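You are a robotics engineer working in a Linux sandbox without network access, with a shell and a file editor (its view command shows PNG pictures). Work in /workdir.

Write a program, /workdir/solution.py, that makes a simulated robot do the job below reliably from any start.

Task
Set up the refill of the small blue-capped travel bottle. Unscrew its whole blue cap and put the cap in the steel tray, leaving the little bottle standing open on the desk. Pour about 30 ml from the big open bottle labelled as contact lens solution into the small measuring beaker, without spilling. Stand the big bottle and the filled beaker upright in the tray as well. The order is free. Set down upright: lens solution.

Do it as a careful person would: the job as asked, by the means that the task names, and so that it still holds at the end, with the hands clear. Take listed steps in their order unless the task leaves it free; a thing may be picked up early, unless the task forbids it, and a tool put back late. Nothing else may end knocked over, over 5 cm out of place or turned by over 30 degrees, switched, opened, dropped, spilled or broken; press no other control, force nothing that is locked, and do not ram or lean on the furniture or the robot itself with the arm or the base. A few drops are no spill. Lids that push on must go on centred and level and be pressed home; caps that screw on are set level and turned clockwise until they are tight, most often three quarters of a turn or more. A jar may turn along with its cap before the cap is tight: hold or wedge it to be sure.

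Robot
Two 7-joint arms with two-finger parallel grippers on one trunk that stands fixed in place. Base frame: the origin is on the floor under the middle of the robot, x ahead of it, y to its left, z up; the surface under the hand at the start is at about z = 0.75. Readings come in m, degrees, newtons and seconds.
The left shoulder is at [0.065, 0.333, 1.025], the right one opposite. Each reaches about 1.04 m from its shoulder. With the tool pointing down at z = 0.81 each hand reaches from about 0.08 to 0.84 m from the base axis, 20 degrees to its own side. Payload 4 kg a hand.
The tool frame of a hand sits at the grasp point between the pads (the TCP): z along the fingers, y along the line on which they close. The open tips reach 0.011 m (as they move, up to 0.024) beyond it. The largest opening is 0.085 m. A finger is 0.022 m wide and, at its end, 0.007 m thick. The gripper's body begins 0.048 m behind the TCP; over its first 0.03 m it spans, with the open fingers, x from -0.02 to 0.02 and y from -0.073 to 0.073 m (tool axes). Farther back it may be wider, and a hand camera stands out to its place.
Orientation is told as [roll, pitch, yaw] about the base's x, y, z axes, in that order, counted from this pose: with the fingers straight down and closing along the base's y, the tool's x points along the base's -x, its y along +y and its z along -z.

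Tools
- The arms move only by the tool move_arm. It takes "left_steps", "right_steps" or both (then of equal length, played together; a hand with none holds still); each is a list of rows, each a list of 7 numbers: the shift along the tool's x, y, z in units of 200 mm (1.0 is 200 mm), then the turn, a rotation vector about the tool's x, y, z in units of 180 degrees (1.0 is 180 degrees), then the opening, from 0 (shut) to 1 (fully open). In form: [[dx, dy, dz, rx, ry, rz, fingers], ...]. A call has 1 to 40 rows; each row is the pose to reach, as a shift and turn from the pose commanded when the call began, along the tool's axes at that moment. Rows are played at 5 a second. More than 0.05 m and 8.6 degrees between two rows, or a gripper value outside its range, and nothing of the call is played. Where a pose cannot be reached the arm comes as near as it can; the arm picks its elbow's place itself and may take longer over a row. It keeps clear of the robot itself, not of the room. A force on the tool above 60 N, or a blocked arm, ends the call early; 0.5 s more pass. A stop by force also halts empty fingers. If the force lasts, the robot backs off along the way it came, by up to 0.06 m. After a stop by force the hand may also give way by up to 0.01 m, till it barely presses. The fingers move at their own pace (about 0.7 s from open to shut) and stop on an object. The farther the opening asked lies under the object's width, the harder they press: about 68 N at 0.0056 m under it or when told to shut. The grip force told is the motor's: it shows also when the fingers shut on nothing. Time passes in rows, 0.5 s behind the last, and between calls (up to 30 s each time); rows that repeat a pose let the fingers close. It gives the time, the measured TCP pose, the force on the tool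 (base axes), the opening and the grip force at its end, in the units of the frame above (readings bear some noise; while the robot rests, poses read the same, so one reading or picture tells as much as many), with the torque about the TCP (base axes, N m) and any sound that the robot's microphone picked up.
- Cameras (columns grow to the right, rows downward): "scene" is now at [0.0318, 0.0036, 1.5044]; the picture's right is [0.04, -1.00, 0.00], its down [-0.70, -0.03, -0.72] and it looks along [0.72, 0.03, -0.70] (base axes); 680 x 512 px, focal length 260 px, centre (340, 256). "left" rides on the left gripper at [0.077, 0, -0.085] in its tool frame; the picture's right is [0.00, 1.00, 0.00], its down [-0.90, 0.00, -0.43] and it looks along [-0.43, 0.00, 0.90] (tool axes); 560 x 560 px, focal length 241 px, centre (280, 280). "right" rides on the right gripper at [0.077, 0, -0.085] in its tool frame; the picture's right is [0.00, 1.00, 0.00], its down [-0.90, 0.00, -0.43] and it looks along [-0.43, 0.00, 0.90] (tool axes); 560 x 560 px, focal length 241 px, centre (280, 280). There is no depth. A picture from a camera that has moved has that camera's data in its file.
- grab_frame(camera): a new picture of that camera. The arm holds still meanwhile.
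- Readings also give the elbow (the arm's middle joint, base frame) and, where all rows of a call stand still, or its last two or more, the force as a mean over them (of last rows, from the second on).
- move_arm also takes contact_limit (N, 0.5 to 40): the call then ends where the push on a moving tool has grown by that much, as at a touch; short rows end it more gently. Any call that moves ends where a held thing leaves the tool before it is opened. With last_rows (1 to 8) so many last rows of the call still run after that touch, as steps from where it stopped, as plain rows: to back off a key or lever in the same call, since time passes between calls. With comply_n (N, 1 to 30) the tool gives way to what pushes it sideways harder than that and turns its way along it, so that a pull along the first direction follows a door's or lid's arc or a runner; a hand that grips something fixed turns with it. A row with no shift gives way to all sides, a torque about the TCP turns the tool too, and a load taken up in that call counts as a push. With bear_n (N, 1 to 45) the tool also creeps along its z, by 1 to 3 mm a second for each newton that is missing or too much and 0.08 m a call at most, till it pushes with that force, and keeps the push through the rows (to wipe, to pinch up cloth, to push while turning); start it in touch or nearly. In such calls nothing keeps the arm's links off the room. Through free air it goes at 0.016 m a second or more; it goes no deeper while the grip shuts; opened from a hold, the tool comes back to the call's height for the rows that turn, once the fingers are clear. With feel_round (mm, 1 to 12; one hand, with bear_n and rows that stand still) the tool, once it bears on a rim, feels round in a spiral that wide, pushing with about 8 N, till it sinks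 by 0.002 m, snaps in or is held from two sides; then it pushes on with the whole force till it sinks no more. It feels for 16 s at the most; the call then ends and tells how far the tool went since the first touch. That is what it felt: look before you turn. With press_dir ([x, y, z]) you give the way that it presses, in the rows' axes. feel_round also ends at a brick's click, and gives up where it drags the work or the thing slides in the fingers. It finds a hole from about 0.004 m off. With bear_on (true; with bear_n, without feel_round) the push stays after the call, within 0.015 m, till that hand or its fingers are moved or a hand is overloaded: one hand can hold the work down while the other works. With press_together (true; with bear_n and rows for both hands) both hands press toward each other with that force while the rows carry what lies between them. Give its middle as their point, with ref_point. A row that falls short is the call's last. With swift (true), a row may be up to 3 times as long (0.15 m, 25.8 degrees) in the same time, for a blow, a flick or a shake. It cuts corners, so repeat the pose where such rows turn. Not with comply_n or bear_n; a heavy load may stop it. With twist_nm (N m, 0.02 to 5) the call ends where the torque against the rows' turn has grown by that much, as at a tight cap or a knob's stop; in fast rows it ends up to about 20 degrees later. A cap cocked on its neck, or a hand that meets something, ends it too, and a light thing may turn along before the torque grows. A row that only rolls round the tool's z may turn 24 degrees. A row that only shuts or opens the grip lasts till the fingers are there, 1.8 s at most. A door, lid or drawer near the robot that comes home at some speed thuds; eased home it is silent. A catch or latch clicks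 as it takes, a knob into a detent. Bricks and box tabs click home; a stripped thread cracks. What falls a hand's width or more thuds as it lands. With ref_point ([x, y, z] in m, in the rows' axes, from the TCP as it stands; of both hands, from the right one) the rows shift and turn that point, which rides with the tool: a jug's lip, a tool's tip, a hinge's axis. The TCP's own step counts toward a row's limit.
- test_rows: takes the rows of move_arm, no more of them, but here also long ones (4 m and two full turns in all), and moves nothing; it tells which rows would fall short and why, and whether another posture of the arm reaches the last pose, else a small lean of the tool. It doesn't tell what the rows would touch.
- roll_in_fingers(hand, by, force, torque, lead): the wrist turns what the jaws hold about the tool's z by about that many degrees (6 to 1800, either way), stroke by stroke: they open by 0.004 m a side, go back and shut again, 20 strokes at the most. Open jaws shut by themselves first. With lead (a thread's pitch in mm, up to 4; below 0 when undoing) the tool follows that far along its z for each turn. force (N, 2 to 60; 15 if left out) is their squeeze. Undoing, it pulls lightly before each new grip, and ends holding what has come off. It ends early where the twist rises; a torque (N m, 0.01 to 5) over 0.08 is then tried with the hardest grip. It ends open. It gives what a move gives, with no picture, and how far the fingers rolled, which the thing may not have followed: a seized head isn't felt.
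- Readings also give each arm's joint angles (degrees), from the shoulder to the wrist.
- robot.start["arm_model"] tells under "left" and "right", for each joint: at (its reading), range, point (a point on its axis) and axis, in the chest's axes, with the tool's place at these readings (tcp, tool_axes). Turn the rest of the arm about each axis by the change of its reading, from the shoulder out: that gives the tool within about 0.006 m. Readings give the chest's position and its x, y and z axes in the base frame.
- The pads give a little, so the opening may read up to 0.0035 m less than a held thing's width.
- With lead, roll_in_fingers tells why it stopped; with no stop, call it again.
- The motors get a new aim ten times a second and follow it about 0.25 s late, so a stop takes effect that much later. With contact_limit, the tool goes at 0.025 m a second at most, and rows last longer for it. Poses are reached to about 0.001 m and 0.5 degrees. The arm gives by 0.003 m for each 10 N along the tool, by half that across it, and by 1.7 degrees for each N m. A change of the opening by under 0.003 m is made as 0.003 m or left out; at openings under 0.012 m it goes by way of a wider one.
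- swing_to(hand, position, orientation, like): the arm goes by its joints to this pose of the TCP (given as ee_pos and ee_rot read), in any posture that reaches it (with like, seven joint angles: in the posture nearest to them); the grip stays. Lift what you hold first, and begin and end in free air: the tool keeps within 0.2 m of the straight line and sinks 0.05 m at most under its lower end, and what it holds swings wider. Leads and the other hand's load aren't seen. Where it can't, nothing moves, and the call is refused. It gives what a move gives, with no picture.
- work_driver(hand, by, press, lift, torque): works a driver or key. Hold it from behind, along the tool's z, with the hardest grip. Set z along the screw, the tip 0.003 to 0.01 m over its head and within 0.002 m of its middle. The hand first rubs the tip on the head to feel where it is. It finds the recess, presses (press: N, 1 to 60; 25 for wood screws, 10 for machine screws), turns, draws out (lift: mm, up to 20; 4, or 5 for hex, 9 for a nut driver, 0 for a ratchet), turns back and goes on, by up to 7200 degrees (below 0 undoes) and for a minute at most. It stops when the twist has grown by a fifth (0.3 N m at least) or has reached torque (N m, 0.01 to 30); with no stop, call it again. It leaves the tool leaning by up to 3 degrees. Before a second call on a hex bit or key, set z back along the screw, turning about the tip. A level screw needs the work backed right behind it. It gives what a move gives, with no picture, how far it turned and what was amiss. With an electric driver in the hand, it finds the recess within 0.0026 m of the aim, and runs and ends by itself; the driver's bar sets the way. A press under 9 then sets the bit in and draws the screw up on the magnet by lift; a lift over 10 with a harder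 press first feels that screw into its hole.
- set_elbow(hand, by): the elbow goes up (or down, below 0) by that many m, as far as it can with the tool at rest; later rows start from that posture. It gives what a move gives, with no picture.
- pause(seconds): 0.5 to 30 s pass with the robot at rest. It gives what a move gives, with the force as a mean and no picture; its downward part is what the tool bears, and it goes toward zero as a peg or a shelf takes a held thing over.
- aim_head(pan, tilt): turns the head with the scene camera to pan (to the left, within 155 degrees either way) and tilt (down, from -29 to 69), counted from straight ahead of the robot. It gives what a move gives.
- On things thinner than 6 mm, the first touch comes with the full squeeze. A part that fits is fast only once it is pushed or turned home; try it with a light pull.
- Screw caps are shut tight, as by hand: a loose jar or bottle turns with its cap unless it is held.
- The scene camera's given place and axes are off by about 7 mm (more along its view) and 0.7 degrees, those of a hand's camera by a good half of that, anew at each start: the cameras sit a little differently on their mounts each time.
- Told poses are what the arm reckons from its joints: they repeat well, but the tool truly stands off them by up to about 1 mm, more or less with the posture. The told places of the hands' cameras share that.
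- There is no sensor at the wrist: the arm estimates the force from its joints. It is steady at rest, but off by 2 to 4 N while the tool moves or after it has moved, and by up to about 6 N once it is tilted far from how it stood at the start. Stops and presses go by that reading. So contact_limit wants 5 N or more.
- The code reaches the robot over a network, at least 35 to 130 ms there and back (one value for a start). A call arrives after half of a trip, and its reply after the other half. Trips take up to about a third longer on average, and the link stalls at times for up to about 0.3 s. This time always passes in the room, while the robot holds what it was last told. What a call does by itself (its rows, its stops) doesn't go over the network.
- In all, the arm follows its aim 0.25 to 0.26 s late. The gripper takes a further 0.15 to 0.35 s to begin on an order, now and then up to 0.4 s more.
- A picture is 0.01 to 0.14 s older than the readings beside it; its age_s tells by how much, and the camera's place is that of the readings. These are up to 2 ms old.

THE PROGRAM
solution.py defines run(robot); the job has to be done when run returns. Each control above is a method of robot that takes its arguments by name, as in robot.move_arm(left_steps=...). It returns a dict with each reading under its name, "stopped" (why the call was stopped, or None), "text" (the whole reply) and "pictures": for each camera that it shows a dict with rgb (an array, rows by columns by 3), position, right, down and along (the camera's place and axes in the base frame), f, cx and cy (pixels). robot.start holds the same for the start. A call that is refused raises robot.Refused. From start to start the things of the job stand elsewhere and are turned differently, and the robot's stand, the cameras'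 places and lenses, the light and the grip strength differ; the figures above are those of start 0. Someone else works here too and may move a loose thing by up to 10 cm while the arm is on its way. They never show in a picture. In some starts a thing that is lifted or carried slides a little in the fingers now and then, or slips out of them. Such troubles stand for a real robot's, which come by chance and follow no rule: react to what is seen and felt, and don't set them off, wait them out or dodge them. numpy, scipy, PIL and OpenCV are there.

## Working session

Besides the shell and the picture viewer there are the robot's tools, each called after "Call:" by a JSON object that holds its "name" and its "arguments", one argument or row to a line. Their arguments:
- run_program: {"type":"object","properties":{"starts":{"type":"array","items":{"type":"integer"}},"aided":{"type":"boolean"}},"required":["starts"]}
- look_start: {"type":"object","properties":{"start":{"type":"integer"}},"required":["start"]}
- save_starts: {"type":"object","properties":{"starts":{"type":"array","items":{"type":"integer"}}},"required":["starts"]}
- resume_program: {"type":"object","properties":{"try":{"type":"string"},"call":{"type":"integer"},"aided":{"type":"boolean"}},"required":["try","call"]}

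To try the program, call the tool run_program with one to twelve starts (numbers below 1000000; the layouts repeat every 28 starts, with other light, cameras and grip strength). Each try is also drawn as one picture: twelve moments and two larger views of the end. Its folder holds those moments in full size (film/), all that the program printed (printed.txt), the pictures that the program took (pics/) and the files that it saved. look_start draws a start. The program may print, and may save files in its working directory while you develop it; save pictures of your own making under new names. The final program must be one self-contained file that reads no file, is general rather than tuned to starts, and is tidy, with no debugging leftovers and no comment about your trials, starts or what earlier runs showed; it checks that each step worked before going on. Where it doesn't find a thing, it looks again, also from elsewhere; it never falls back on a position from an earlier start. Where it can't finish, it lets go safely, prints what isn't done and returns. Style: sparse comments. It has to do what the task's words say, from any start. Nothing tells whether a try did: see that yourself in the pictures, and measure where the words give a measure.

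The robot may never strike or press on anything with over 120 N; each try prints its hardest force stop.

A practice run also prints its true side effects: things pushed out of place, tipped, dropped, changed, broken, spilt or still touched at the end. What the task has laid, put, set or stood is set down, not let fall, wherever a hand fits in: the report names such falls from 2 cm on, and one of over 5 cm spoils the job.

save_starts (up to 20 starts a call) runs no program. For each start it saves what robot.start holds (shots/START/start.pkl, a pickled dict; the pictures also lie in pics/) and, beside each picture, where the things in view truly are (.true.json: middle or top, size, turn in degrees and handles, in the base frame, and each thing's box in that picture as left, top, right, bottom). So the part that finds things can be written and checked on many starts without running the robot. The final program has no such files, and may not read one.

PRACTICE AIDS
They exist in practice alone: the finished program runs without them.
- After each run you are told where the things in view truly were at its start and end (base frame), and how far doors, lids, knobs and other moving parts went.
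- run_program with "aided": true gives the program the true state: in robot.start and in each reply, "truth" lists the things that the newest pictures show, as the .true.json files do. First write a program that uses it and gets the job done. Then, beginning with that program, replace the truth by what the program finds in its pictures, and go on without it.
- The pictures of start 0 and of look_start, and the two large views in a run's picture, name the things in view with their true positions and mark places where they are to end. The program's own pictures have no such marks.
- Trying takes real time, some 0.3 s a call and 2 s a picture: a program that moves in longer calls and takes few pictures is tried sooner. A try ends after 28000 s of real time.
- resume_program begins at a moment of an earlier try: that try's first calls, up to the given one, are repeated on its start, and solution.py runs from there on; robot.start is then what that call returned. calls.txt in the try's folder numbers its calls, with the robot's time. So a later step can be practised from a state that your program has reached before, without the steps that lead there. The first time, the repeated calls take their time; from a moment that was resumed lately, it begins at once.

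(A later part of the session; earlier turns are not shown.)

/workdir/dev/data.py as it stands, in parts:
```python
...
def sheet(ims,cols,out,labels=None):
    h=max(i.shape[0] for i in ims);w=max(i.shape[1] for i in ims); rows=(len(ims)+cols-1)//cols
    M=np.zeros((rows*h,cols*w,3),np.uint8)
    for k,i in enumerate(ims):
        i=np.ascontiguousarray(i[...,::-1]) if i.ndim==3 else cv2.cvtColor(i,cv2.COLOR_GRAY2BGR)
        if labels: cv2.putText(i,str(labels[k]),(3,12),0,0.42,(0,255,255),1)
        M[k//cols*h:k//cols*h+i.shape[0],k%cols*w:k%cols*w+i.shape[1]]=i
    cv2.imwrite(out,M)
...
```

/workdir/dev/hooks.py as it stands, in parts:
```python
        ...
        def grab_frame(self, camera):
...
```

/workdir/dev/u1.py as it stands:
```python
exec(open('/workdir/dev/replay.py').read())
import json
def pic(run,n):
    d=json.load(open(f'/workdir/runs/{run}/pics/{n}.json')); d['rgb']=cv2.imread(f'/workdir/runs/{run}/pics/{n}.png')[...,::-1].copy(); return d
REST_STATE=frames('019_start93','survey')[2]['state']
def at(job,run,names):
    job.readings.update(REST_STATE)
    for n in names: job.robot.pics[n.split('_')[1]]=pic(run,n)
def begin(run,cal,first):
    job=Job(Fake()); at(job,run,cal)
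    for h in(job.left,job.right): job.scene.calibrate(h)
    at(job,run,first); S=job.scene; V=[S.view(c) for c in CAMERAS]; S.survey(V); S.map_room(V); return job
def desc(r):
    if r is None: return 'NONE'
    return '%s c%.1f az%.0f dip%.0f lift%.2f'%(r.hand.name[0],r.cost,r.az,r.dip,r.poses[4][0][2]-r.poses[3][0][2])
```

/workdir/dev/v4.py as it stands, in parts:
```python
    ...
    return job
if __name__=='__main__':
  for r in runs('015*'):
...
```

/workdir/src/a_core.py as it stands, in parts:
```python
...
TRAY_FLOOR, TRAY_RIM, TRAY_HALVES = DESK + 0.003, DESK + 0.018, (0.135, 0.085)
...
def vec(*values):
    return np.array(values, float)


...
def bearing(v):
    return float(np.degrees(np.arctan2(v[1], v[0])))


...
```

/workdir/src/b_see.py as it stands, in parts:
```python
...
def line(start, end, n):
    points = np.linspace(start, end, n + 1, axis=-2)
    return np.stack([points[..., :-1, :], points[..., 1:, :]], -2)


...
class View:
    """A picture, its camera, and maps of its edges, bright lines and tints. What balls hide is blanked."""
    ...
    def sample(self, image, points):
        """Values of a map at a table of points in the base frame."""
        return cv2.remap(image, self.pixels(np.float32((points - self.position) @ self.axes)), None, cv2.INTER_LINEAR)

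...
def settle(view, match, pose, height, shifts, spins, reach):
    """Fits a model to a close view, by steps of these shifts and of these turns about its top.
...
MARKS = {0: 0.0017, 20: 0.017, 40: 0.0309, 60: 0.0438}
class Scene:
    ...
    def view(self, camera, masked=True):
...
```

View /workdir/v/a.png

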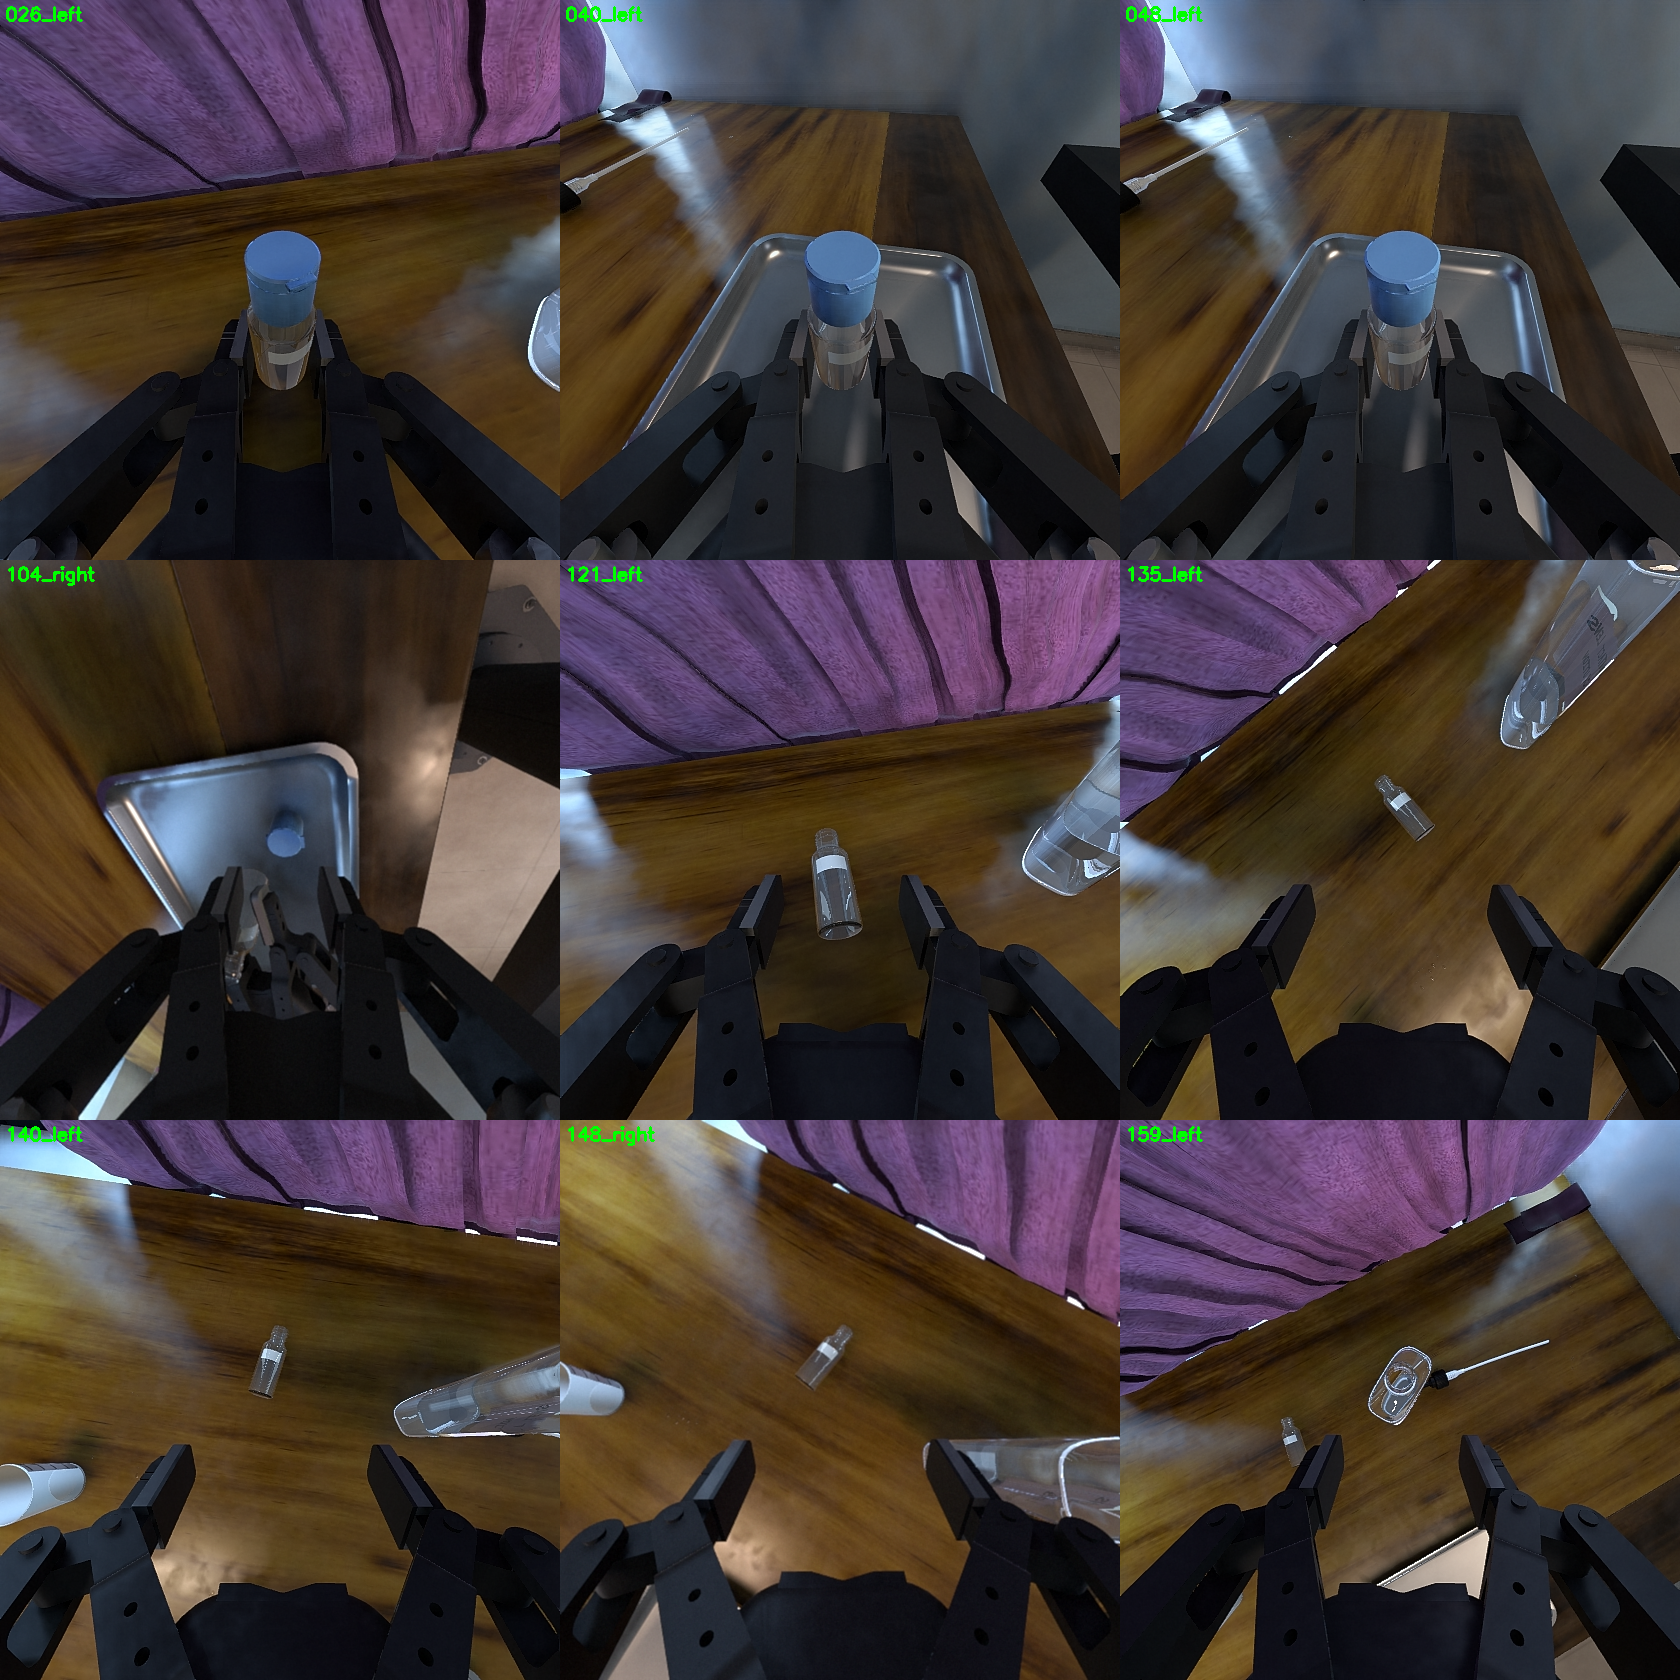

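```bash
cd /workdir && cp solution.py dev/final_v2.py && python3 - <<'E'
def dur(run,a,b):
    L=[l.split() for l in open(f'runs/{run}/calls.txt')]
    t=[float(l[1]) for l in L]
    print(run,[(int(L[i][0]),L[i][3][:4],round(t[i]-t[i-1],1)) for i in range(a,b)])
dur('026_start118',76,102); dur('026_start120',76,106); dur('026_start121',76,106)
E
cat > solution.py <<'E'
def run(robot):
    s = robot.start
    print({k: v for k, v in s.items() if k.startswith("left_") or k in ("stopped", "text")})
    robot.grab_frame(camera="left")
    robot.grab_frame(camera="scene")
E
```

```text
026_start118 [(77, 'move', 4.1), (78, 'grab', 0.1), (79, 'move', 12.1), (80, 'move', 1.6), (81, 'move', 1.5), (82, 'move', 1.3), (83, 'move', 1.4), (84, 'grab', 0.0), (85, 'move', 2.4), (86, 'swin', 4.1), (87, 'swin', 3.9), (88, 'move', 1.5), (89, 'move', 1.2), (90, 'move', 2.0), (91, 'move', 2.1), (92, 'move', 2.0), (93, 'move', 1.9), (94, 'move', 2.2), (95, 'move', 2.3), (96, 'move', 1.4), (97, 'move', 1.3), (98, 'grab', 0.1), (99, 'grab', 0.2), (100, 'grab', 0.1), (101, 'move', 2.7), (102, 'swin', 3.1)]
026_start120 [(77, 'grab', 0.0), (78, 'move', 13.8), (79, 'move', 1.6), (80, 'move', 1.5), (81, 'move', 1.4), (82, 'move', 1.4), (83, 'grab', 0.1), (84, 'move', 2.3), (85, 'move', 1.0), (86, 'swin', 4.2), (87, 'swin', 3.7), (88, 'move', 1.6), (89, 'move', 1.4), (90, 'move', 2.1), (91, 'move', 2.1), (92, 'move', 2.0), (93, 'move', 2.1), (94, 'move', 2.2), (95, 'move', 2.6), (96, 'move', 1.6), (97, 'move', 1.6), (98, 'grab', 0.1), (99, 'move', 3.7), (100, 'move', 1.7), (101, 'swin', 3.0), (102, 'swin', 2.7), (103, 'move', 1.3), (104, 'grab', 0.1), (105, 'grab', 0.1), (106, 'grab', 0.2)]
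026_start121 [(77, 'move', 2.2), (78, 'move', 1.3), (79, 'move', 4.0), (80, 'grab', 0.1), (81, 'move', 11.9), (82, 'move', 1.6), (83, 'move', 1.9), (84, 'move', 1.6), (85, 'move', 1.3), (86, 'grab', 0.1), (87, 'move', 2.5), (88, 'swin', 3.6), (89, 'swin', 3.4), (90, 'swin', 3.3), (91, 'move', 1.6), (92, 'move', 1.2), (93, 'move', 2.0), (94, 'move', 2.0), (95, 'move', 2.0), (96, 'move', 2.0), (97, 'move', 2.1), (98, 'move', 1.6), (99, 'move', 1.6), (100, 'move', 1.4), (101, 'grab', 0.1), (102, 'move', 2.7), (103, 'swin', 3.1), (104, 'swin', 3.0), (105, 'move', 1.6), (106, 'grab', 0.1)]
```

Call:
{"name": "resume_program", "arguments": {
  "try": "026_start118",
  "call": 94
}}

```text
start 118: the program ran to its end; ended at 187 s after 2 calls; force stops 0; side effects: travel is still touched; picture: runs/027_start118/film.png
truly, at the start (base frame, m): blue-capped travel bottle middle [0.829, 0.116, 0.79], turned -80.0 degrees; steel tray top [0.47, 0.02, 0.753], turned -92.0 degrees; lens solution bottle middle [0.791, -0.06, 0.856], turned -59.0 degrees; measuring beaker middle [0.647, 0.324, 0.781], turned 89.0 degrees; steel tray middle [0.47, 0.02, 0.759], turned -90.0 degrees; blue flip lid middle [0.829, 0.116, 0.837], turned to -0.0 degrees (shut 0.0, open 150.0); funnel middle [0.65, 0.529, 0.781], turned -50.0 degrees; bottle cap middle [0.829, 0.116, 0.824], turned -80.0 degrees
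truly, at the end (base frame, m): blue-capped travel bottle middle [0.798, 0.125, 0.798], turned -91.0 degrees; steel tray top [0.47, 0.02, 0.753], turned -92.0 degrees; lens solution bottle middle [0.791, -0.06, 0.856], turned -59.0 degrees; measuring beaker middle [0.647, 0.324, 0.781], turned 89.0 degrees; pump head middle [0.799, -0.095, 0.764], slid to -0.0 (shut 0.0, open 0.013); screw pump middle [0.78, -0.227, 0.767], turned 172.0 degrees; steel tray middle [0.47, 0.02, 0.759], turned -90.0 degrees; blue flip lid middle [0.43, -0.061, 0.776], turned to -0.0 degrees (shut 0.0, open 150.0)
truly, parts that move: blue flip lid turns from 0 (shut) to 150 (open) degrees: -0 at the start, -0 to 0.9 on the way, -0 at the end; pump head slides from 0 (shut) to 13 (open) mm: -0 at the start, -0 to -0 on the way, -0 at the end
{'stopped': None, 'text': "time_s: 186.9\nleft_ee_pos: [0.819, 0.119, 0.7935]\nleft_ee_rot: [0.3, 66.1, 164.5]\nleft_wrist_force: [0.8, -0.4, 1.6]\nleft_moment: [-0.01, 0.35, 0.13]\nleft_finger_gap: 0.0267\nleft_finger_force: 59.0\nleft_joint angles: [-11.9, 77.5, -48.1, 90.9, -11.2, -46.7, 55.3]\nleft_elbow: [0.459, 0.4219, 1.1201]\nright_ee_pos: [0.4702, -0.3285, 1.1636]\nright_ee_rot: [0.4, 50.3, -154.6]\nright_wrist_force: [2.4, 0.4, 1.5]\nright_moment: [0.08, 0.47, 0.33]\nright_finger_gap: 0.0851\nright_finger_force: 0.0\nright_joint angles: [-26.1, -12.0, 1.0, 115.9, -49.9, 52.1, 75.7]\nright_elbow: [-0.0209, -0.2959, 1.4362]\nleft joints allow a turn about the tool's z of: [310.0, -310.0]\nchest position: [-0.0001, 0.0, 1.0249]\nchest axes: [[1.0, 0.0, 0.0], [0.0, 1.0, 0.0], [0.0, 0.0, 1.0]]\nhead pan, tilt: [0.1, 46.9]", 'left_ee_pos': [0.819, 0.119, 0.7935], 'left_ee_rot': [0.3, 66.1, 164.5], 'left_wrist_force': [0.8, -0.4, 1.6], 'left_moment':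 [-0.01, 0.35, 0.13], 'left_finger_gap': 0.0267, 'left_finger_force': 59.0, 'left_joint angles': [-11.9, 77.5, -48.1, 90.9, -11.2, -46.7, 55.3], 'left_elbow': [0.459, 0.4219, 1.1201]}
```

```bash
cd /workdir && ls runs/027_start118/pics runs/027_start118/film; python3 -c "
import cv2,numpy as np,glob
fs=sorted(glob.glob('runs/027_start118/pics/*_left.png')); print(fs)
a=cv2.imread(fs[-1]); b=cv2.imread('runs/026_start118/pics/026_left.png')
cv2.imwrite('v/a.png',np.hstack([cv2.resize(x[200:480,140:420],None,fx=2.5,fy=2.5) for x in (b,a)]))
"
```

```text
runs/027_start118/film:
00_0s.png
01_11s.png
02_43s.png
03_62s.png
04_75s.png
05_87s.png
06_98s.png
07_111s.png
08_125s.png
09_158s.png
10_181s.png
11_187s.png

runs/027_start118/pics:
118_left.json
118_left.png
119_scene.json
119_scene.png
['runs/027_start118/pics/118_left.png']
```

View /workdir/v/a.png

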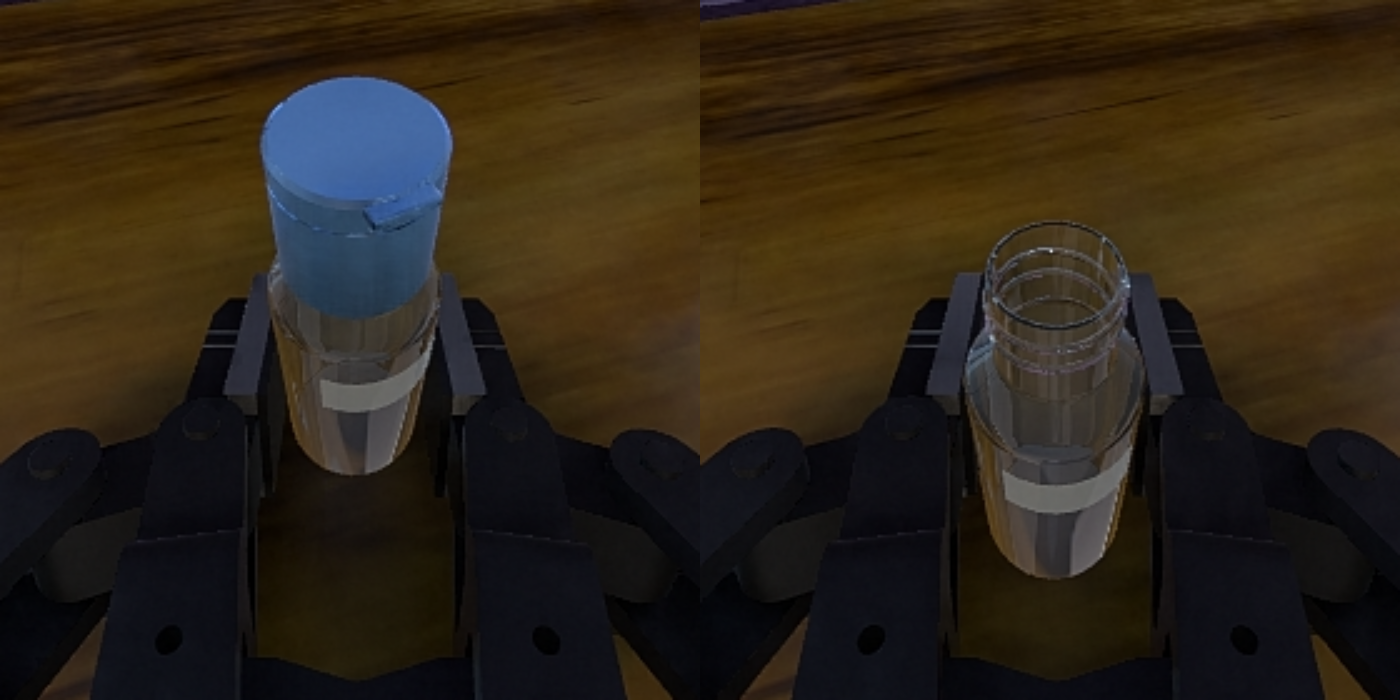

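Call:
{"name": "resume_program", "arguments": {
  "try": "026_start118",
  "call": 88
}}

```text
start 118: the program ran to its end; ended at 176 s after 2 calls; force stops 0; side effects: travel was pushed out of place; travel is still touched; picture: runs/028_start118/film.png
truly, at the start (base frame, m): blue-capped travel bottle middle [0.829, 0.116, 0.79], turned -80.0 degrees; steel tray top [0.47, 0.02, 0.753], turned -92.0 degrees; lens solution bottle middle [0.791, -0.06, 0.856], turned -59.0 degrees; measuring beaker middle [0.647, 0.324, 0.781], turned 89.0 degrees; steel tray middle [0.47, 0.02, 0.759], turned -90.0 degrees; blue flip lid middle [0.829, 0.116, 0.837], turned to -0.0 degrees (shut 0.0, open 150.0); funnel middle [0.65, 0.529, 0.781], turned -50.0 degrees; bottle cap middle [0.829, 0.116, 0.824], turned -80.0 degrees
truly, at the end (base frame, m): blue-capped travel bottle middle [0.468, -0.015, 0.801], turned -145.0 degrees; steel tray top [0.47, 0.02, 0.753], turned -92.0 degrees; lens solution bottle middle [0.791, -0.06, 0.856], turned -59.0 degrees; measuring beaker middle [0.647, 0.324, 0.781], turned 89.0 degrees; steel tray middle [0.47, 0.02, 0.759], turned -90.0 degrees; blue flip lid middle [0.43, -0.061, 0.776], turned to -0.0 degrees (shut 0.0, open 150.0); bottle cap middle [0.43, -0.061, 0.764], turned -94.0 degrees; pump head middle [0.799, -0.095, 0.764], slid to -0.0 (shut 0.0, open 0.013); screw pump middle [0.78, -0.227, 0.767], turned 172.0 degrees
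truly, parts that move: blue flip lid turns from 0 (shut) to 150 (open) degrees: -0 at the start, -0 to 0.9 on the way, -0 at the end; pump head slides from 0 (shut) to 13 (open) mm: -0 at the start, -0 to -0 on the way, -0 at the end
{'stopped': None, 'text': "time_s: 175.5\nleft_ee_pos: [0.4659, -0.0056, 0.7971]\nleft_ee_rot: [-0.4, 66.1, 99.6]\nleft_wrist_force: [0.6, 0.8, 3.0]\nleft_mean force: [0.64, 0.65, 3.0]\nleft_moment: [0.48, 0.16, 0.07]\nleft_finger_gap: 0.0281\nleft_finger_force: 67.1\nleft_joint angles: [-31.4, 86.0, -61.0, 119.3, 29.7, -9.4, 67.6]\nleft_elbow: [0.4132, 0.556, 1.06]\nright_ee_pos: [0.4701, -0.3285, 1.1636]\nright_ee_rot: [0.4, 50.3, -154.6]\nright_wrist_force: [2.4, -0.1, 1.6]\nright_mean force: [2.35, -0.08, 1.6]\nright_moment: [0.15, 0.49, 0.38]\nright_finger_gap: 0.0851\nright_finger_force: 0.0\nright_joint angles: [-26.1, -12.0, 0.9, 115.9, -49.9, 52.1, 75.7]\nright_elbow: [-0.0208, -0.296, 1.4359]\nright joints allow a turn about the tool's z of: [260.0, -210.0]\nchest position: [-0.0001, 0.0, 1.0249]\nchest axes: [[1.0, 0.0, 0.0], [0.0, 1.0, 0.0], [0.0, 0.0, 1.0]]\nhead pan, tilt: [0.1, 46.9]", 'left_ee_pos': [0.4659, -0.0056, 0.7971], 'left_ee_rot': [-0.4, 66.1, 99.6], 'left_wrist_force': [0.6, 0.8, 3.0], 'left_mean force': [0.64, 0.65, 3.0], 'left_moment': [0.48, 0.16, 0.07], 'left_finger_gap': 0.0281, 'left_finger_force': 67.1, 'left_joint angles': [-31.4, 86.0, -61.0, 119.3, 29.7, -9.4, 67.6], 'left_elbow': [0.4132, 0.556, 1.06]}
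```

Call:
{"name": "resume_program", "arguments": {
  "try": "026_start118",
  "call": 57
}}

```text
start 118: the program ran to its end; ended at 111 s after 2 calls; force stops 0; side effects: travel was pushed out of place; travel is still touched; picture: runs/029_start118/film.png
truly, at the start (base frame, m): blue-capped travel bottle middle [0.829, 0.116, 0.79], turned -80.0 degrees; steel tray top [0.47, 0.02, 0.753], turned -92.0 degrees; lens solution bottle middle [0.791, -0.06, 0.856], turned -59.0 degrees; measuring beaker middle [0.647, 0.324, 0.781], turned 89.0 degrees; steel tray middle [0.47, 0.02, 0.759], turned -90.0 degrees; blue flip lid middle [0.829, 0.116, 0.837], turned to -0.0 degrees (shut 0.0, open 150.0); funnel middle [0.65, 0.529, 0.781], turned -50.0 degrees; bottle cap middle [0.829, 0.116, 0.824], turned -80.0 degrees
truly, at the end (base frame, m): blue-capped travel bottle middle [0.468, -0.015, 0.802], turned -144.0 degrees; steel tray top [0.47, 0.02, 0.753], turned -92.0 degrees; lens solution bottle middle [0.791, -0.06, 0.856], turned -59.0 degrees; measuring beaker middle [0.647, 0.324, 0.781], turned 89.0 degrees; blue flip lid middle [0.468, -0.015, 0.85], turned to -0.0 degrees (shut 0.0, open 150.0); bottle cap middle [0.468, -0.015, 0.837], turned 82.0 degrees; steel tray middle [0.47, 0.02, 0.759], turned -90.0 degrees; screw pump middle [0.78, -0.227, 0.767], turned 172.0 degrees
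truly, parts that move: blue flip lid turns from 0 (shut) to 150 (open) degrees: -0 at the start, -0 to 0.9 on the way, -0 at the end; pump head slides from 0 (shut) to 13 (open) mm: -0 at the start, -0 to -0 on the way, -0 at the end
{'stopped': None, 'text': "time_s: 110.8\nleft_ee_pos: [0.4659, -0.0057, 0.7972]\nleft_ee_rot: [0.6, 66.0, 100.5]\nleft_wrist_force: [0.7, 1.2, 1.9]\nleft_moment: [0.3, 0.1, 0.03]\nleft_finger_gap: 0.0281\nleft_finger_force: 66.8\nleft_joint angles: [-31.3, 85.9, -61.1, 119.1, 29.4, -8.9, 67.4]\nleft_elbow: [0.414, 0.5559, 1.0611]\nright_ee_pos: [0.468, -0.0142, 0.8489]\nright_ee_rot: [-0.4, 0.4, 69.7]\nright_wrist_force: [-0.1, -0.5, -0.5]\nright_moment: [0.38, -0.13, -0.02]\nright_finger_gap: 0.0347\nright_finger_force: 0.0\nright_joint angles: [10.1, 50.7, -51.5, 86.9, -136.9, -63.8, -1.6]\nright_elbow: [0.3791, -0.2809, 1.2952]\nright joints allow a turn about the tool's z of: [200.0, -190.0]\nchest position: [-0.0001, 0.0, 1.0249]\nchest axes: [[1.0, 0.0, 0.0], [0.0, 1.0, 0.0], [0.0, 0.0, 1.0]]\nhead pan, tilt: [0.1, 46.9]", 'left_ee_pos': [0.4659, -0.0057, 0.7972], 'left_ee_rot': [0.6, 66.0, 100.5], 'left_wrist_force': [0.7, 1.2, 1.9], 'left_moment': [0.3, 0.1, 0.03], 'left_finger_gap': 0.0281, 'left_finger_force': 66.8, 'left_joint angles': [-31.3, 85.9, -61.1, 119.1, 29.4, -8.9, 67.4], 'left_elbow': [0.414, 0.5559, 1.0611]}
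```

```bash
cd /workdir && cp dev/final_v2.py solution.py && python3 - <<'E'
L=[l.split() for l in open('runs/026_start115/calls.txt')]
t=[0]+[float(l[1]) for l in L]
print(' '.join(f"{l[0]}{l[3][0]}:{t[i+1]-t[i]:.1f}" for i,l in enumerate(L)))
E
ls runs/026_start115/pics/*png | sed 's/.*\///;s/.png//' | tr '\n' ' '; cat dev/side.py; cat build.sh; ls dev
```

```text
1s:3.3 2s:2.4 3s:5.1 4a:1.3 5g:0.2 6g:0.3 7g:0.3 8g:0.1 9g:0.2 10m:21.8 11s:3.0 12s:2.8 13m:2.3 14m:1.0 15g:0.1 16m:1.5 17g:0.1 18m:3.2 19m:1.7 20g:0.1 21m:1.6 22g:0.1 23m:2.1 24g:0.1 25m:2.1 26g:0.1 27m:2.2 28g:0.0 29m:2.3 30g:0.0 31m:1.4 32g:0.1 33m:1.9 34s:3.3 35s:3.3 36s:3.3 37m:1.3 38g:0.1 39g:0.3 40m:5.1 41m:1.6 42m:2.2 43m:1.4 44m:2.3 45m:1.4 46m:2.1 47m:1.4 48m:2.2 49m:1.6 50m:2.2 51m:1.3 52m:2.2 53m:1.6 54m:2.2 55m:1.3 56m:2.4 57m:1.6 58m:2.1 59m:1.4 60m:2.2 61m:1.6 62m:2.2 63m:1.1 64m:0.8 65m:1.2 66m:2.2 67m:1.5 68m:2.3 69m:1.1 70m:0.8 71m:1.4 72m:2.2 73m:1.3 74m:2.2 75m:1.2 76m:4.2 77g:0.1 78m:11.7 79m:1.6 80m:1.9 81m:1.4 82m:1.5 83g:0.1 84m:2.3 85s:3.8 86s:3.3 87s:3.3 88m:1.8 89m:1.1 90m:2.0 91m:1.0 92m:2.0 93m:2.0 94m:2.1 95m:2.1 96m:2.6 97m:1.6 98m:1.5 99g:0.1 100m:2.7 101s:3.1 102s:2.8 103m:1.4 104g:0.0 105g:0.2 106g:0.1 107m:13.9 108s:2.7 109s:2.6 110m:0.8 111g:0.1 112m:1.4 113g:0.0 114m:3.6 115m:1.8 116m:1.1 117m:1.1 118g:0.1 119m:2.4 120m:2.2 121g:0.0 122m:2.5 123m:1.8 124m:1.4 125m:1.3 126g:0.1 127m:1.2 128s:2.5 129s:2.3 130m:1.4 131g:0.1 132g:0.1 133g:0.1 134m:12.6 135s:2.3 136s:2.2 137m:1.8 138m:1.0 139g:0.1 140m:1.3 141g:0.1 142m:3.1 143m:2.1 144g:0.0 145m:1.6 146g:0.1 147g:0.3 148m:2.9 149s:1.1 150m:2.2 151g:0.1 152m:2.5 153m:2.4 154m:1.3 155m:1.4 156m:1.4 157m:2.2 158s:2.5 159s:2.2 160s:1.1 161s:1.0 162g:0.1 163g:0.1 164g:0.1 165s:6.9 166m:1.6 167g:0.1 168m:1.6 169m:0.9 170s:5.7 171m:1.7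 172g:0.0 173m:1.7 174s:3.5 175s:3.3 176s:2.6 177s:2.1 178m:1.6 179m:1.0 180g:0.1 181m:1.6 182s:2.4 183s:2.2 184g:0.0 185m:21.1 186s:3.1 187m:1.8 188g:0.1 189m:1.1 190g:0.1 191m:3.3 192m:2.3 193g:0.1 194m:1.6 195g:0.0 196g:0.3 197m:2.5 198g:0.1 199m:2.4 200g:0.1 201g:0.3 202m:2.7 203m:2.0 204m:1.6 205m:1.4 206g:0.1 207m:2.1 208s:2.5 209s:2.2 210m:1.6 211g:0.1 212g:0.1 213g:0.1 214m:10.3 215s:2.8 216s:2.8 217m:1.6 218g:0.0 219m:1.6 220g:0.1 221m:3.6 222m:2.4 223g:0.1 224m:1.3 225g:0.1 226m:2.2 227g:0.1 228m:2.1 229g:0.0 230m:3.4 231m:1.0 232g:0.1 233m:2.0 234g:0.0 235m:1.7 236g:0.0 237g:0.3 238m:4.5 239g:0.1 240m:5.6 241g:0.1 242m:6.1 243g:0.1 244m:6.0 245g:0.1 246m:6.0 247g:0.1 248m:5.6 249g:0.1 250m:1.5 251g:0.1 252m:2.1 253g:0.1 254m:3.4 255g:0.0 256m:2.3 257g:0.1 258m:2.1 259g:0.1 260m:2.0 261m:1.7 262m:1.7 263m:3.4 264s:2.9 265s:2.8 266g:0.1 267g:0.1 268g:0.1
000_left 000_right 000_scene 007_left 008_right 009_left 010_right 011_scene 019_left 021_left 025_left 027_left 030_left 032_left 034_left 037_left 039_left 047_left 048_right 096_scene 103_right 123_left 128_left 129_right 130_scene 136_right 138_right 144_scene 147_scene 152_right 158_left 159_right 160_scene 167_left 169_left 172_left 174_left 175_scene 179_left 191_left 192_right 193_scene 196_left 202_left 211_right 215_scene 220_left 222_left 225_left 227_left 228_scene 230_left 232_left 233_scene 238_left 243_left 244_right 245_scene 250_left 252_left 256_left 258_left 260_left 262_left 265_left 267_left 269_left 270_left 272_left 275_left 277_left 279_left 281_left 284_left 286_left 288_left 290_left 292_left 294_left 302_left 303_right 304_scene 
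_run = run
def run(robot):
    _run(robot)
    job = DEV['job']; left = job.left
    if 'beaker' not in job.things: return
    foot, routes = job.things['beaker'].foot, []
    for az in (-120, -100, -80, -60):
        for roll in (-90, 90):
            for dip in (8, 14):
                R = aim(az, dip) @ turn(UP, roll); pose = foot + UP * 0.045 - heading(az) * 0.085, R
                routes.append(Route([raised(pose), pose], dip / 10))
    left.fingers(0.02)
    r = left.choose(routes, [(job.room(left), 0.02, False)] * 2, job.room(left))
    if r:
        left.swing(r.joints[0]); left.move(r.poses[1:], stride=0.02); job.scene.view('left'); left.move(r.poses[:1])
#!/bin/bash
cd /workdir
if [ "$1" = dev ]; then cat src/a_core.py src/b_see.py src/c_plan.py src/d_job.py dev/hooks.py $2 > solution.py
else cat src/a_core.py src/b_see.py src/c_plan.py src/d_job.py | grep -v "note(" > solution.py; fi
python3 -m py_compile solution.py && wc -l solution.py
b_aided.py
base0.py
cal.py
cal2.py
d1.py
data.py
drop.py
e1.py
e2.py
e3.py
e4.py
e5.py
e6.py
ed.py
explore1.py
f1.py
final_v1.py
final_v2.py
g1.py
g2.py
g3.py
g4.py
g5.py
g6.py
h1.py
h2.py
h3.py
hooks.py
k1.py
kin.py
lay.py
lg.sh
lint.py
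mock.py
mount.pkl
o1.py
o2.py
ov.py
p1.py
pk.py
pv.py
r1.py
r2.py
r3.py
replay.py
room.py
s1.py
s2.py
s3.py
side.py
t1.py
truths.py
u1.py
u2.py
u3.py
u4.py
u5.py
u6.py
u7.py
v2.py
v3.py
v4.py
v5.py
v6.py
v7.py
v8.py
v9.py
vis.py
viz.py
```

View /workdir/runs/026_start115/film.png

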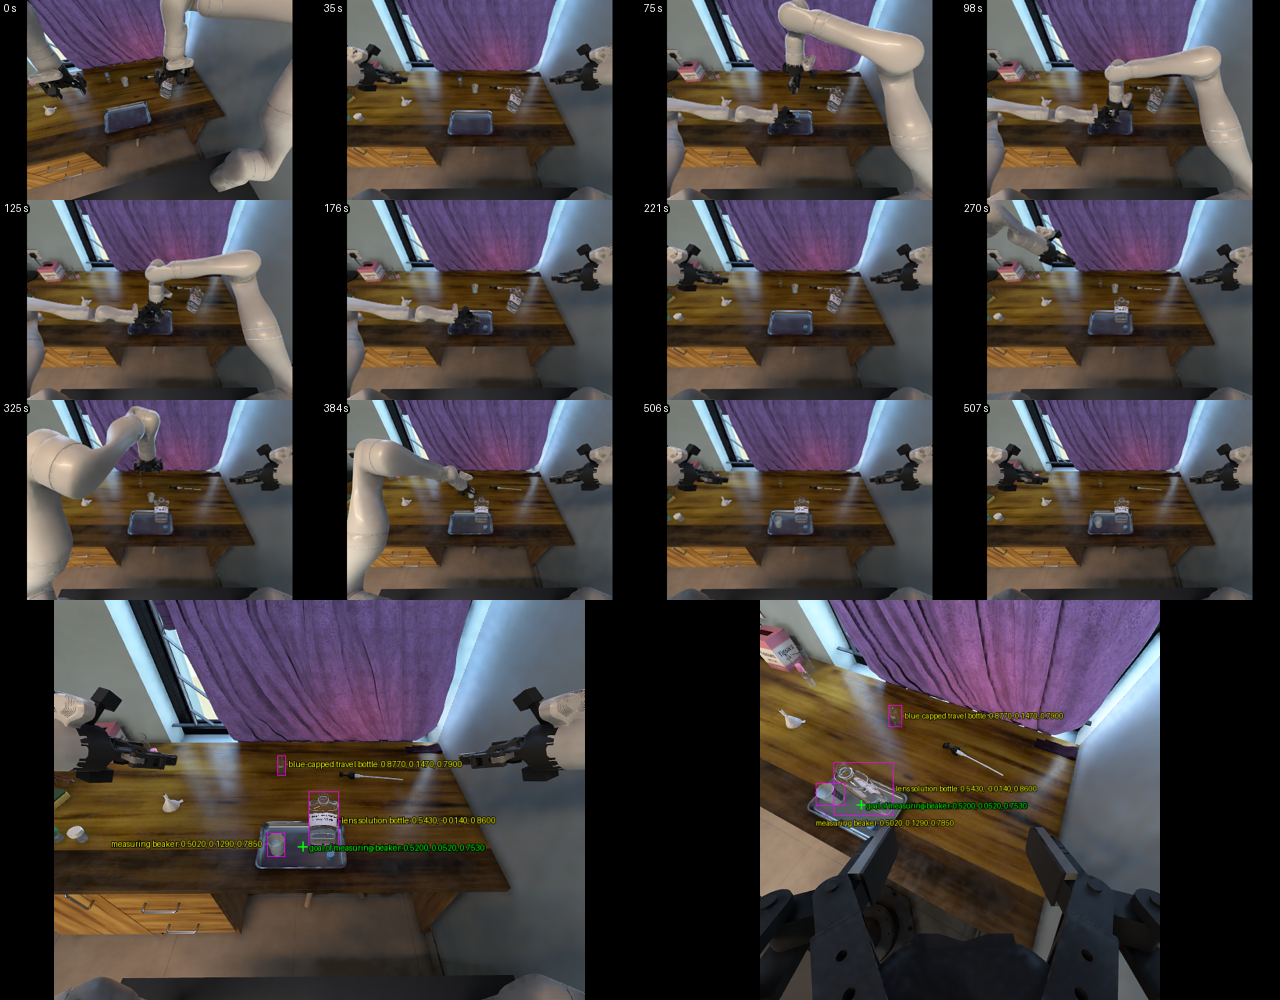

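```bash
cd /workdir && python3 -c "
import cv2,numpy as np
r='runs/026_start115/pics/'
ns=['270_left','272_left','275_left','277_left','279_left','281_left']
ims=[cv2.imread(r+n+'.png') for n in ns]
for im,n in zip(ims,ns): cv2.putText(im,n,(5,20),0,0.6,(0,255,0),2)
cv2.imwrite('v/a.png',np.vstack([np.hstack(ims[i:i+3]) for i in (0,3)]))
"; cat dev/g5.py | head -40; cat dev/replay.py; cat dev/hooks.py
```

```text
from replay import *
ims=[];lab=[]
for r in sys.argv[1:]:
    d=frames(r,'read_beaker')[-1]
    job=Job(Fake()); show(job,[d]); job.scene.mounts=d['mounts']
    view=job.scene.view('left',masked=False); foot=d['things']['beaker'][0].copy()
    shift,_,score=settle(view,rim_match,(foot,np.eye(3)),0.0,np.eye(3)*0.0015,[],[7,7,2]); foot=foot+shift
    H=np.arange(0.046,-0.004,-0.0001); A=np.radians(bearing(foot-view.position)+np.linspace(-70,70,300)); rad=0.0202+0.071*H[:,None]
    im=view.sample(view.rgb,foot+np.dstack([rad*np.cos(A),rad*np.sin(A),H[:,None]+0*A])); med=np.median(im)
    im=np.uint8(np.clip((im-med)*3+140,0,255)).copy()
    for h in range(0,46,5): y=int((46-h)*10); cv2.line(im,(0,y),(12,y),(255,0,0),1); cv2.line(im,(145,y),(155,y),(255,0,0),1); cv2.putText(im,str(h),(14,y+4),0,0.4,(255,0,0))
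    e=view.position-foot; print(r,np.round(foot*1000,1),d['truth']['measuring beaker']['centre'],'elev %.0f dist %.0f'%(np.degrees(np.arctan2(e[2]-.024,np.hypot(*e[:2])+.022)),1000*np.linalg.norm(e)),proj(d,foot+UP*.03))
    ims.append(im); lab.append(r)
sheet(ims,4,'/workdir/v/a.png',lab)
import sys,time; sys.path.insert(0,'/workdir/dev')
for f in ('a_core','b_see','c_plan','d_job'): exec(compile(open(f'/workdir/src/{f}.py').read(),f,'exec'))
from data import *
cv2.setNumThreads(1); np.set_printoptions(precision=2,suppress=True,linewidth=200)
LOGS=[]
def note(*a): LOGS.append(a)
START=pickle.load(open('/workdir/shots/0/start.pkl','rb'))
NAME={'bottle':'lens solution bottle','beaker':'measuring beaker','travel':'blue-capped travel bottle','vial':'blue-capped travel bottle','cap':'bottle cap','tray':'steel tray'}
def true(d,k):
    t=d['truth'][NAME[k]]; return vec(*t['centre'][:2],t['foot_top_z'][0],t['yaw'])
class Fake:
    class Refused(Exception): pass
    def __init__(s): s.start=START; s.pics={}
    def grab_frame(s,camera): return {'pictures':{camera:s.pics[camera]}}
def show(job,fr):
    job.readings.update(fr[-1]['state']); job.robot.pics.update({d['cam']:d for d in fr})
def opened(run):
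    job=Job(Fake()); fr=frames(run,'survey')[:3]; show(job,fr)
    for h in(job.left,job.right): job.scene.calibrate(h)
    return job


import pickle
np.set_printoptions(precision=3, suppress=True, linewidth=200)
LOG, DEV = open('log.txt', 'w'), {'n': 0, 'truth': {}, 'job': None, 'tag': ''}
def note(*a): print(*[round(x, 3) if isinstance(x, float) else x for x in a], file=LOG, flush=True)
_job_init, _view = Job.__init__, Scene.view
def _init(s, robot):
    _job_init(s, robot); DEV['job'] = s
    grab = robot.grab_frame
    class Spy:
        def __getattr__(self, k): return getattr(robot, k)
        def grab_frame(self, camera):
            import sys
            rep = grab(camera=camera); p = dict(rep['pictures'][camera])
            DEV['truth'].update({t['name']: t for t in rep.get('truth') or [] if 'centre' in t})
            p['png'] = cv2.imencode('.png', p.pop('rgb')[..., ::-1])[1]
            names = [sys._getframe(k).f_code.co_name for k in range(2, 5)]
            tag = ' '.join(n for n in names if n[0] != '<')
            holds = {h.name: dict(kind=h.hold.thing.kind, foot=h.hold.foot, axes=h.hold.axes, offset=h.hold.offset) for h in (s.left, s.right) if h.hold}
            pickle.dump(dict(p, cam=camera, tag=tag, truth=dict(DEV['truth']), holds=holds, tray=s.scene.tray, mounts=s.scene.mounts, head=s.scene.head_shift,
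                             state={k: v for k, v in s.readings.items() if k not in ('pictures', 'arm_model', 'truth', 'text')},
                             things={k: (t.foot, t.yaw, t.lying) for k, t in s.things.items()}), open('d%03d.pkl' % DEV['n'], 'wb'))
            LOG.write('[%d %s %.0fs] ' % (DEV['n'], camera[0], s.readings['time_s'])); DEV['n'] += 1
            return rep
    s.scene.robot = Spy()
Job.__init__ = _init
```

View /workdir/v/a.png

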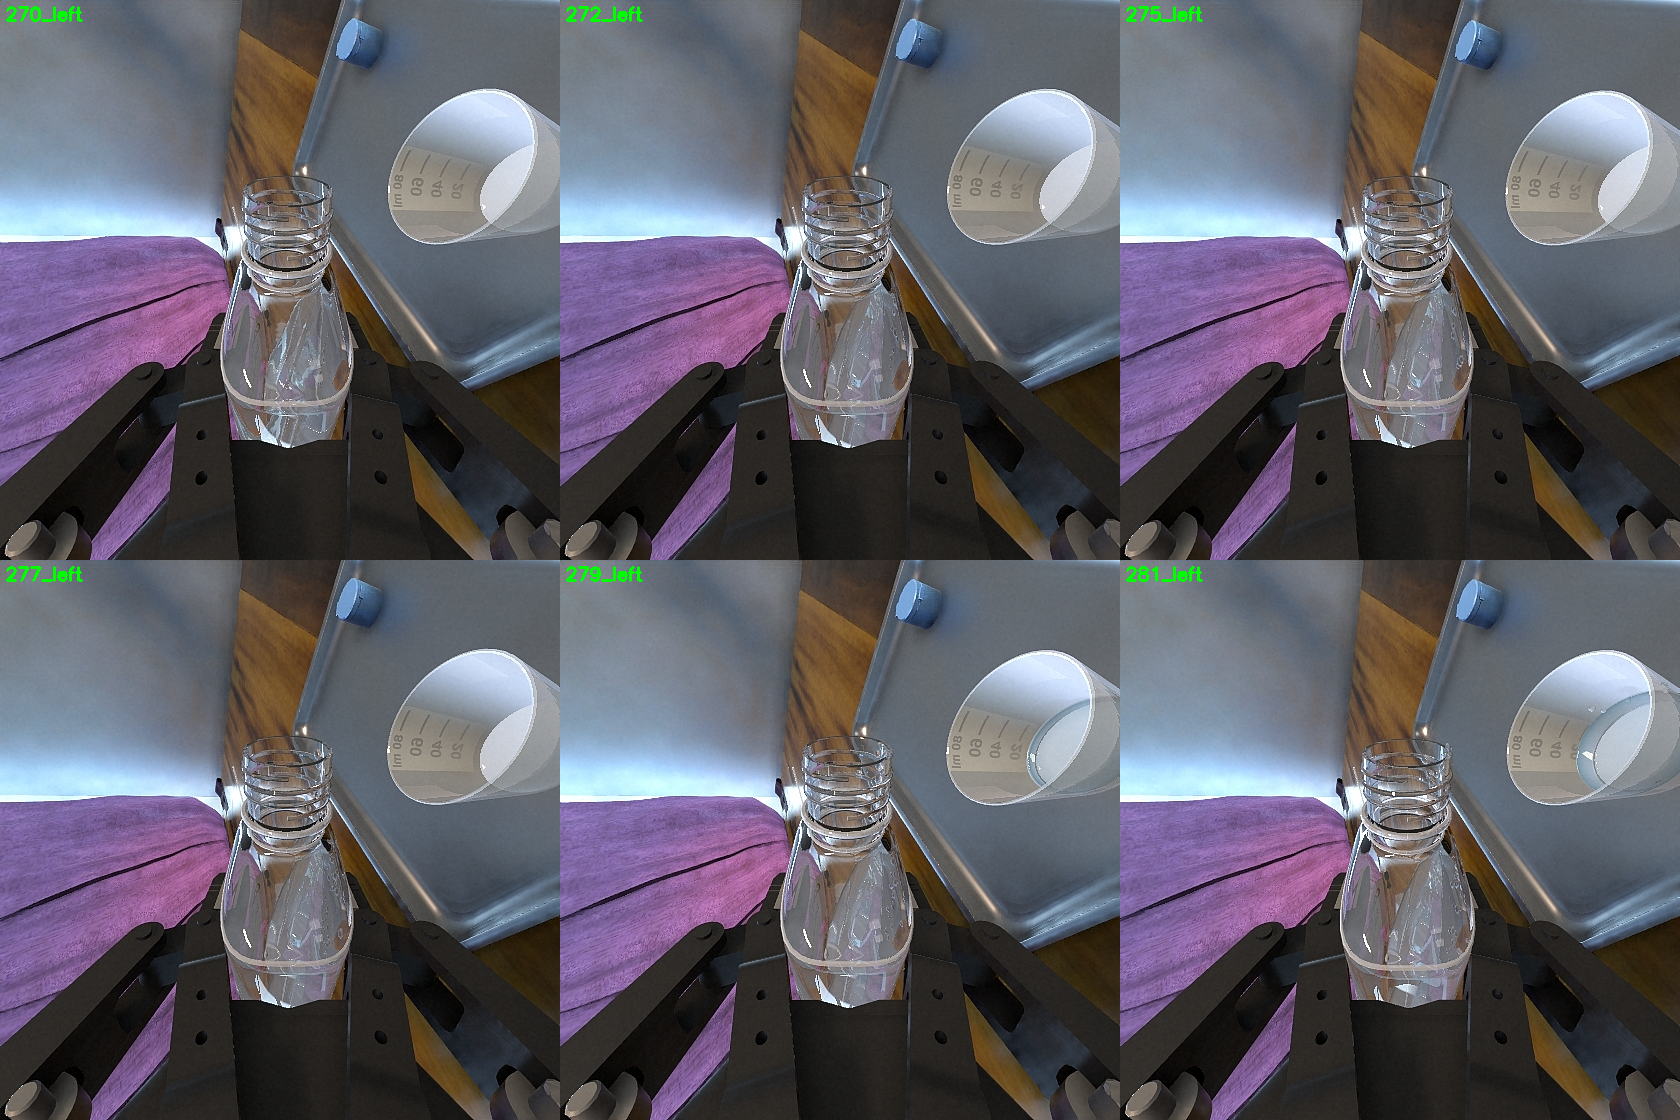

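```bash
cd /workdir/dev && cat > g7.py <<'E'
from u1 import *
def left_view(run,n,shift=np.zeros(3)):
    p=pic(run,n); return View(p,np.array(p['position'])+np.column_stack([p['right'],p['down'],p['along']])@shift)
def unwrap(view,foot0):
    shift,_,score=settle(view,rim_match,(foot0,np.eye(3)),0.0,np.eye(3)*0.0015,[],[9,9,5]); foot=foot0+shift
    H=np.arange(0.046,-0.004,-0.0001); A=np.radians(bearing(foot-view.position)+np.linspace(-70,70,300)); rad=0.0202+0.071*H[:,None]
    im=view.sample(view.rgb,foot+np.dstack([rad*np.cos(A),rad*np.sin(A),H[:,None]+0*A])); med=np.median(im)
    im=np.uint8(np.clip((im-med)*2+140,0,255)).copy()
    for h in range(0,46,5): y=int((46-h)*10); cv2.line(im,(0,y),(12,y),(255,0,0),1); cv2.putText(im,str(h),(14,y+4),0,0.4,(255,0,0))
    heights = np.arange(-0.004, 0.046, 0.0004)
    angles = np.radians(bearing(foot - view.position) + np.linspace(-50, 50, 41))
    radii = 0.0202 + 0.071 * heights[:, None]
    wall = foot + np.dstack([radii * np.cos(angles), radii * np.sin(angles), heights[:, None] + 0 * angles])
    wall = np.log(view.sample(cv2.GaussianBlur(view.rgb, (0, 0), 0.6), wall) + 10)
    steps = np.percentile(np.linalg.norm(ndimage.gaussian_filter(wall, (2, 2, 0), (1, 0, 0)), axis=2), 40, axis=1)
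    level = heights[steps > 0.015].max(initial=0.0) - 0.0012
    pts=np.int32(np.column_stack([200+np.clip(steps*2000,0,99),(0.046-heights)*10000])); cv2.polylines(im,[pts],False,(0,200,0)); cv2.line(im,(230,0),(230,499),(0,0,255),1)
    return im,float(np.interp(level, list(MARKS.values()), list(MARKS))),score
if __name__=='__main__':
    ims=[];lab=[]
    for n in ('270','277','279','281'):
        im,ml,sc=unwrap(left_view('026_start115',n+'_left'),vec(0.502,0.129,TRAY_FLOOR)); ims.append(im); lab.append('%s %.1f %.2f'%(n,ml,sc))
    sheet(ims,4,'/workdir/v/a.png',lab); print(lab)
E
python3 g7.py
```

```text
['270 0.0 1.14', '277 0.0 1.18', '279 11.4 1.14', '281 22.0 1.13']
```

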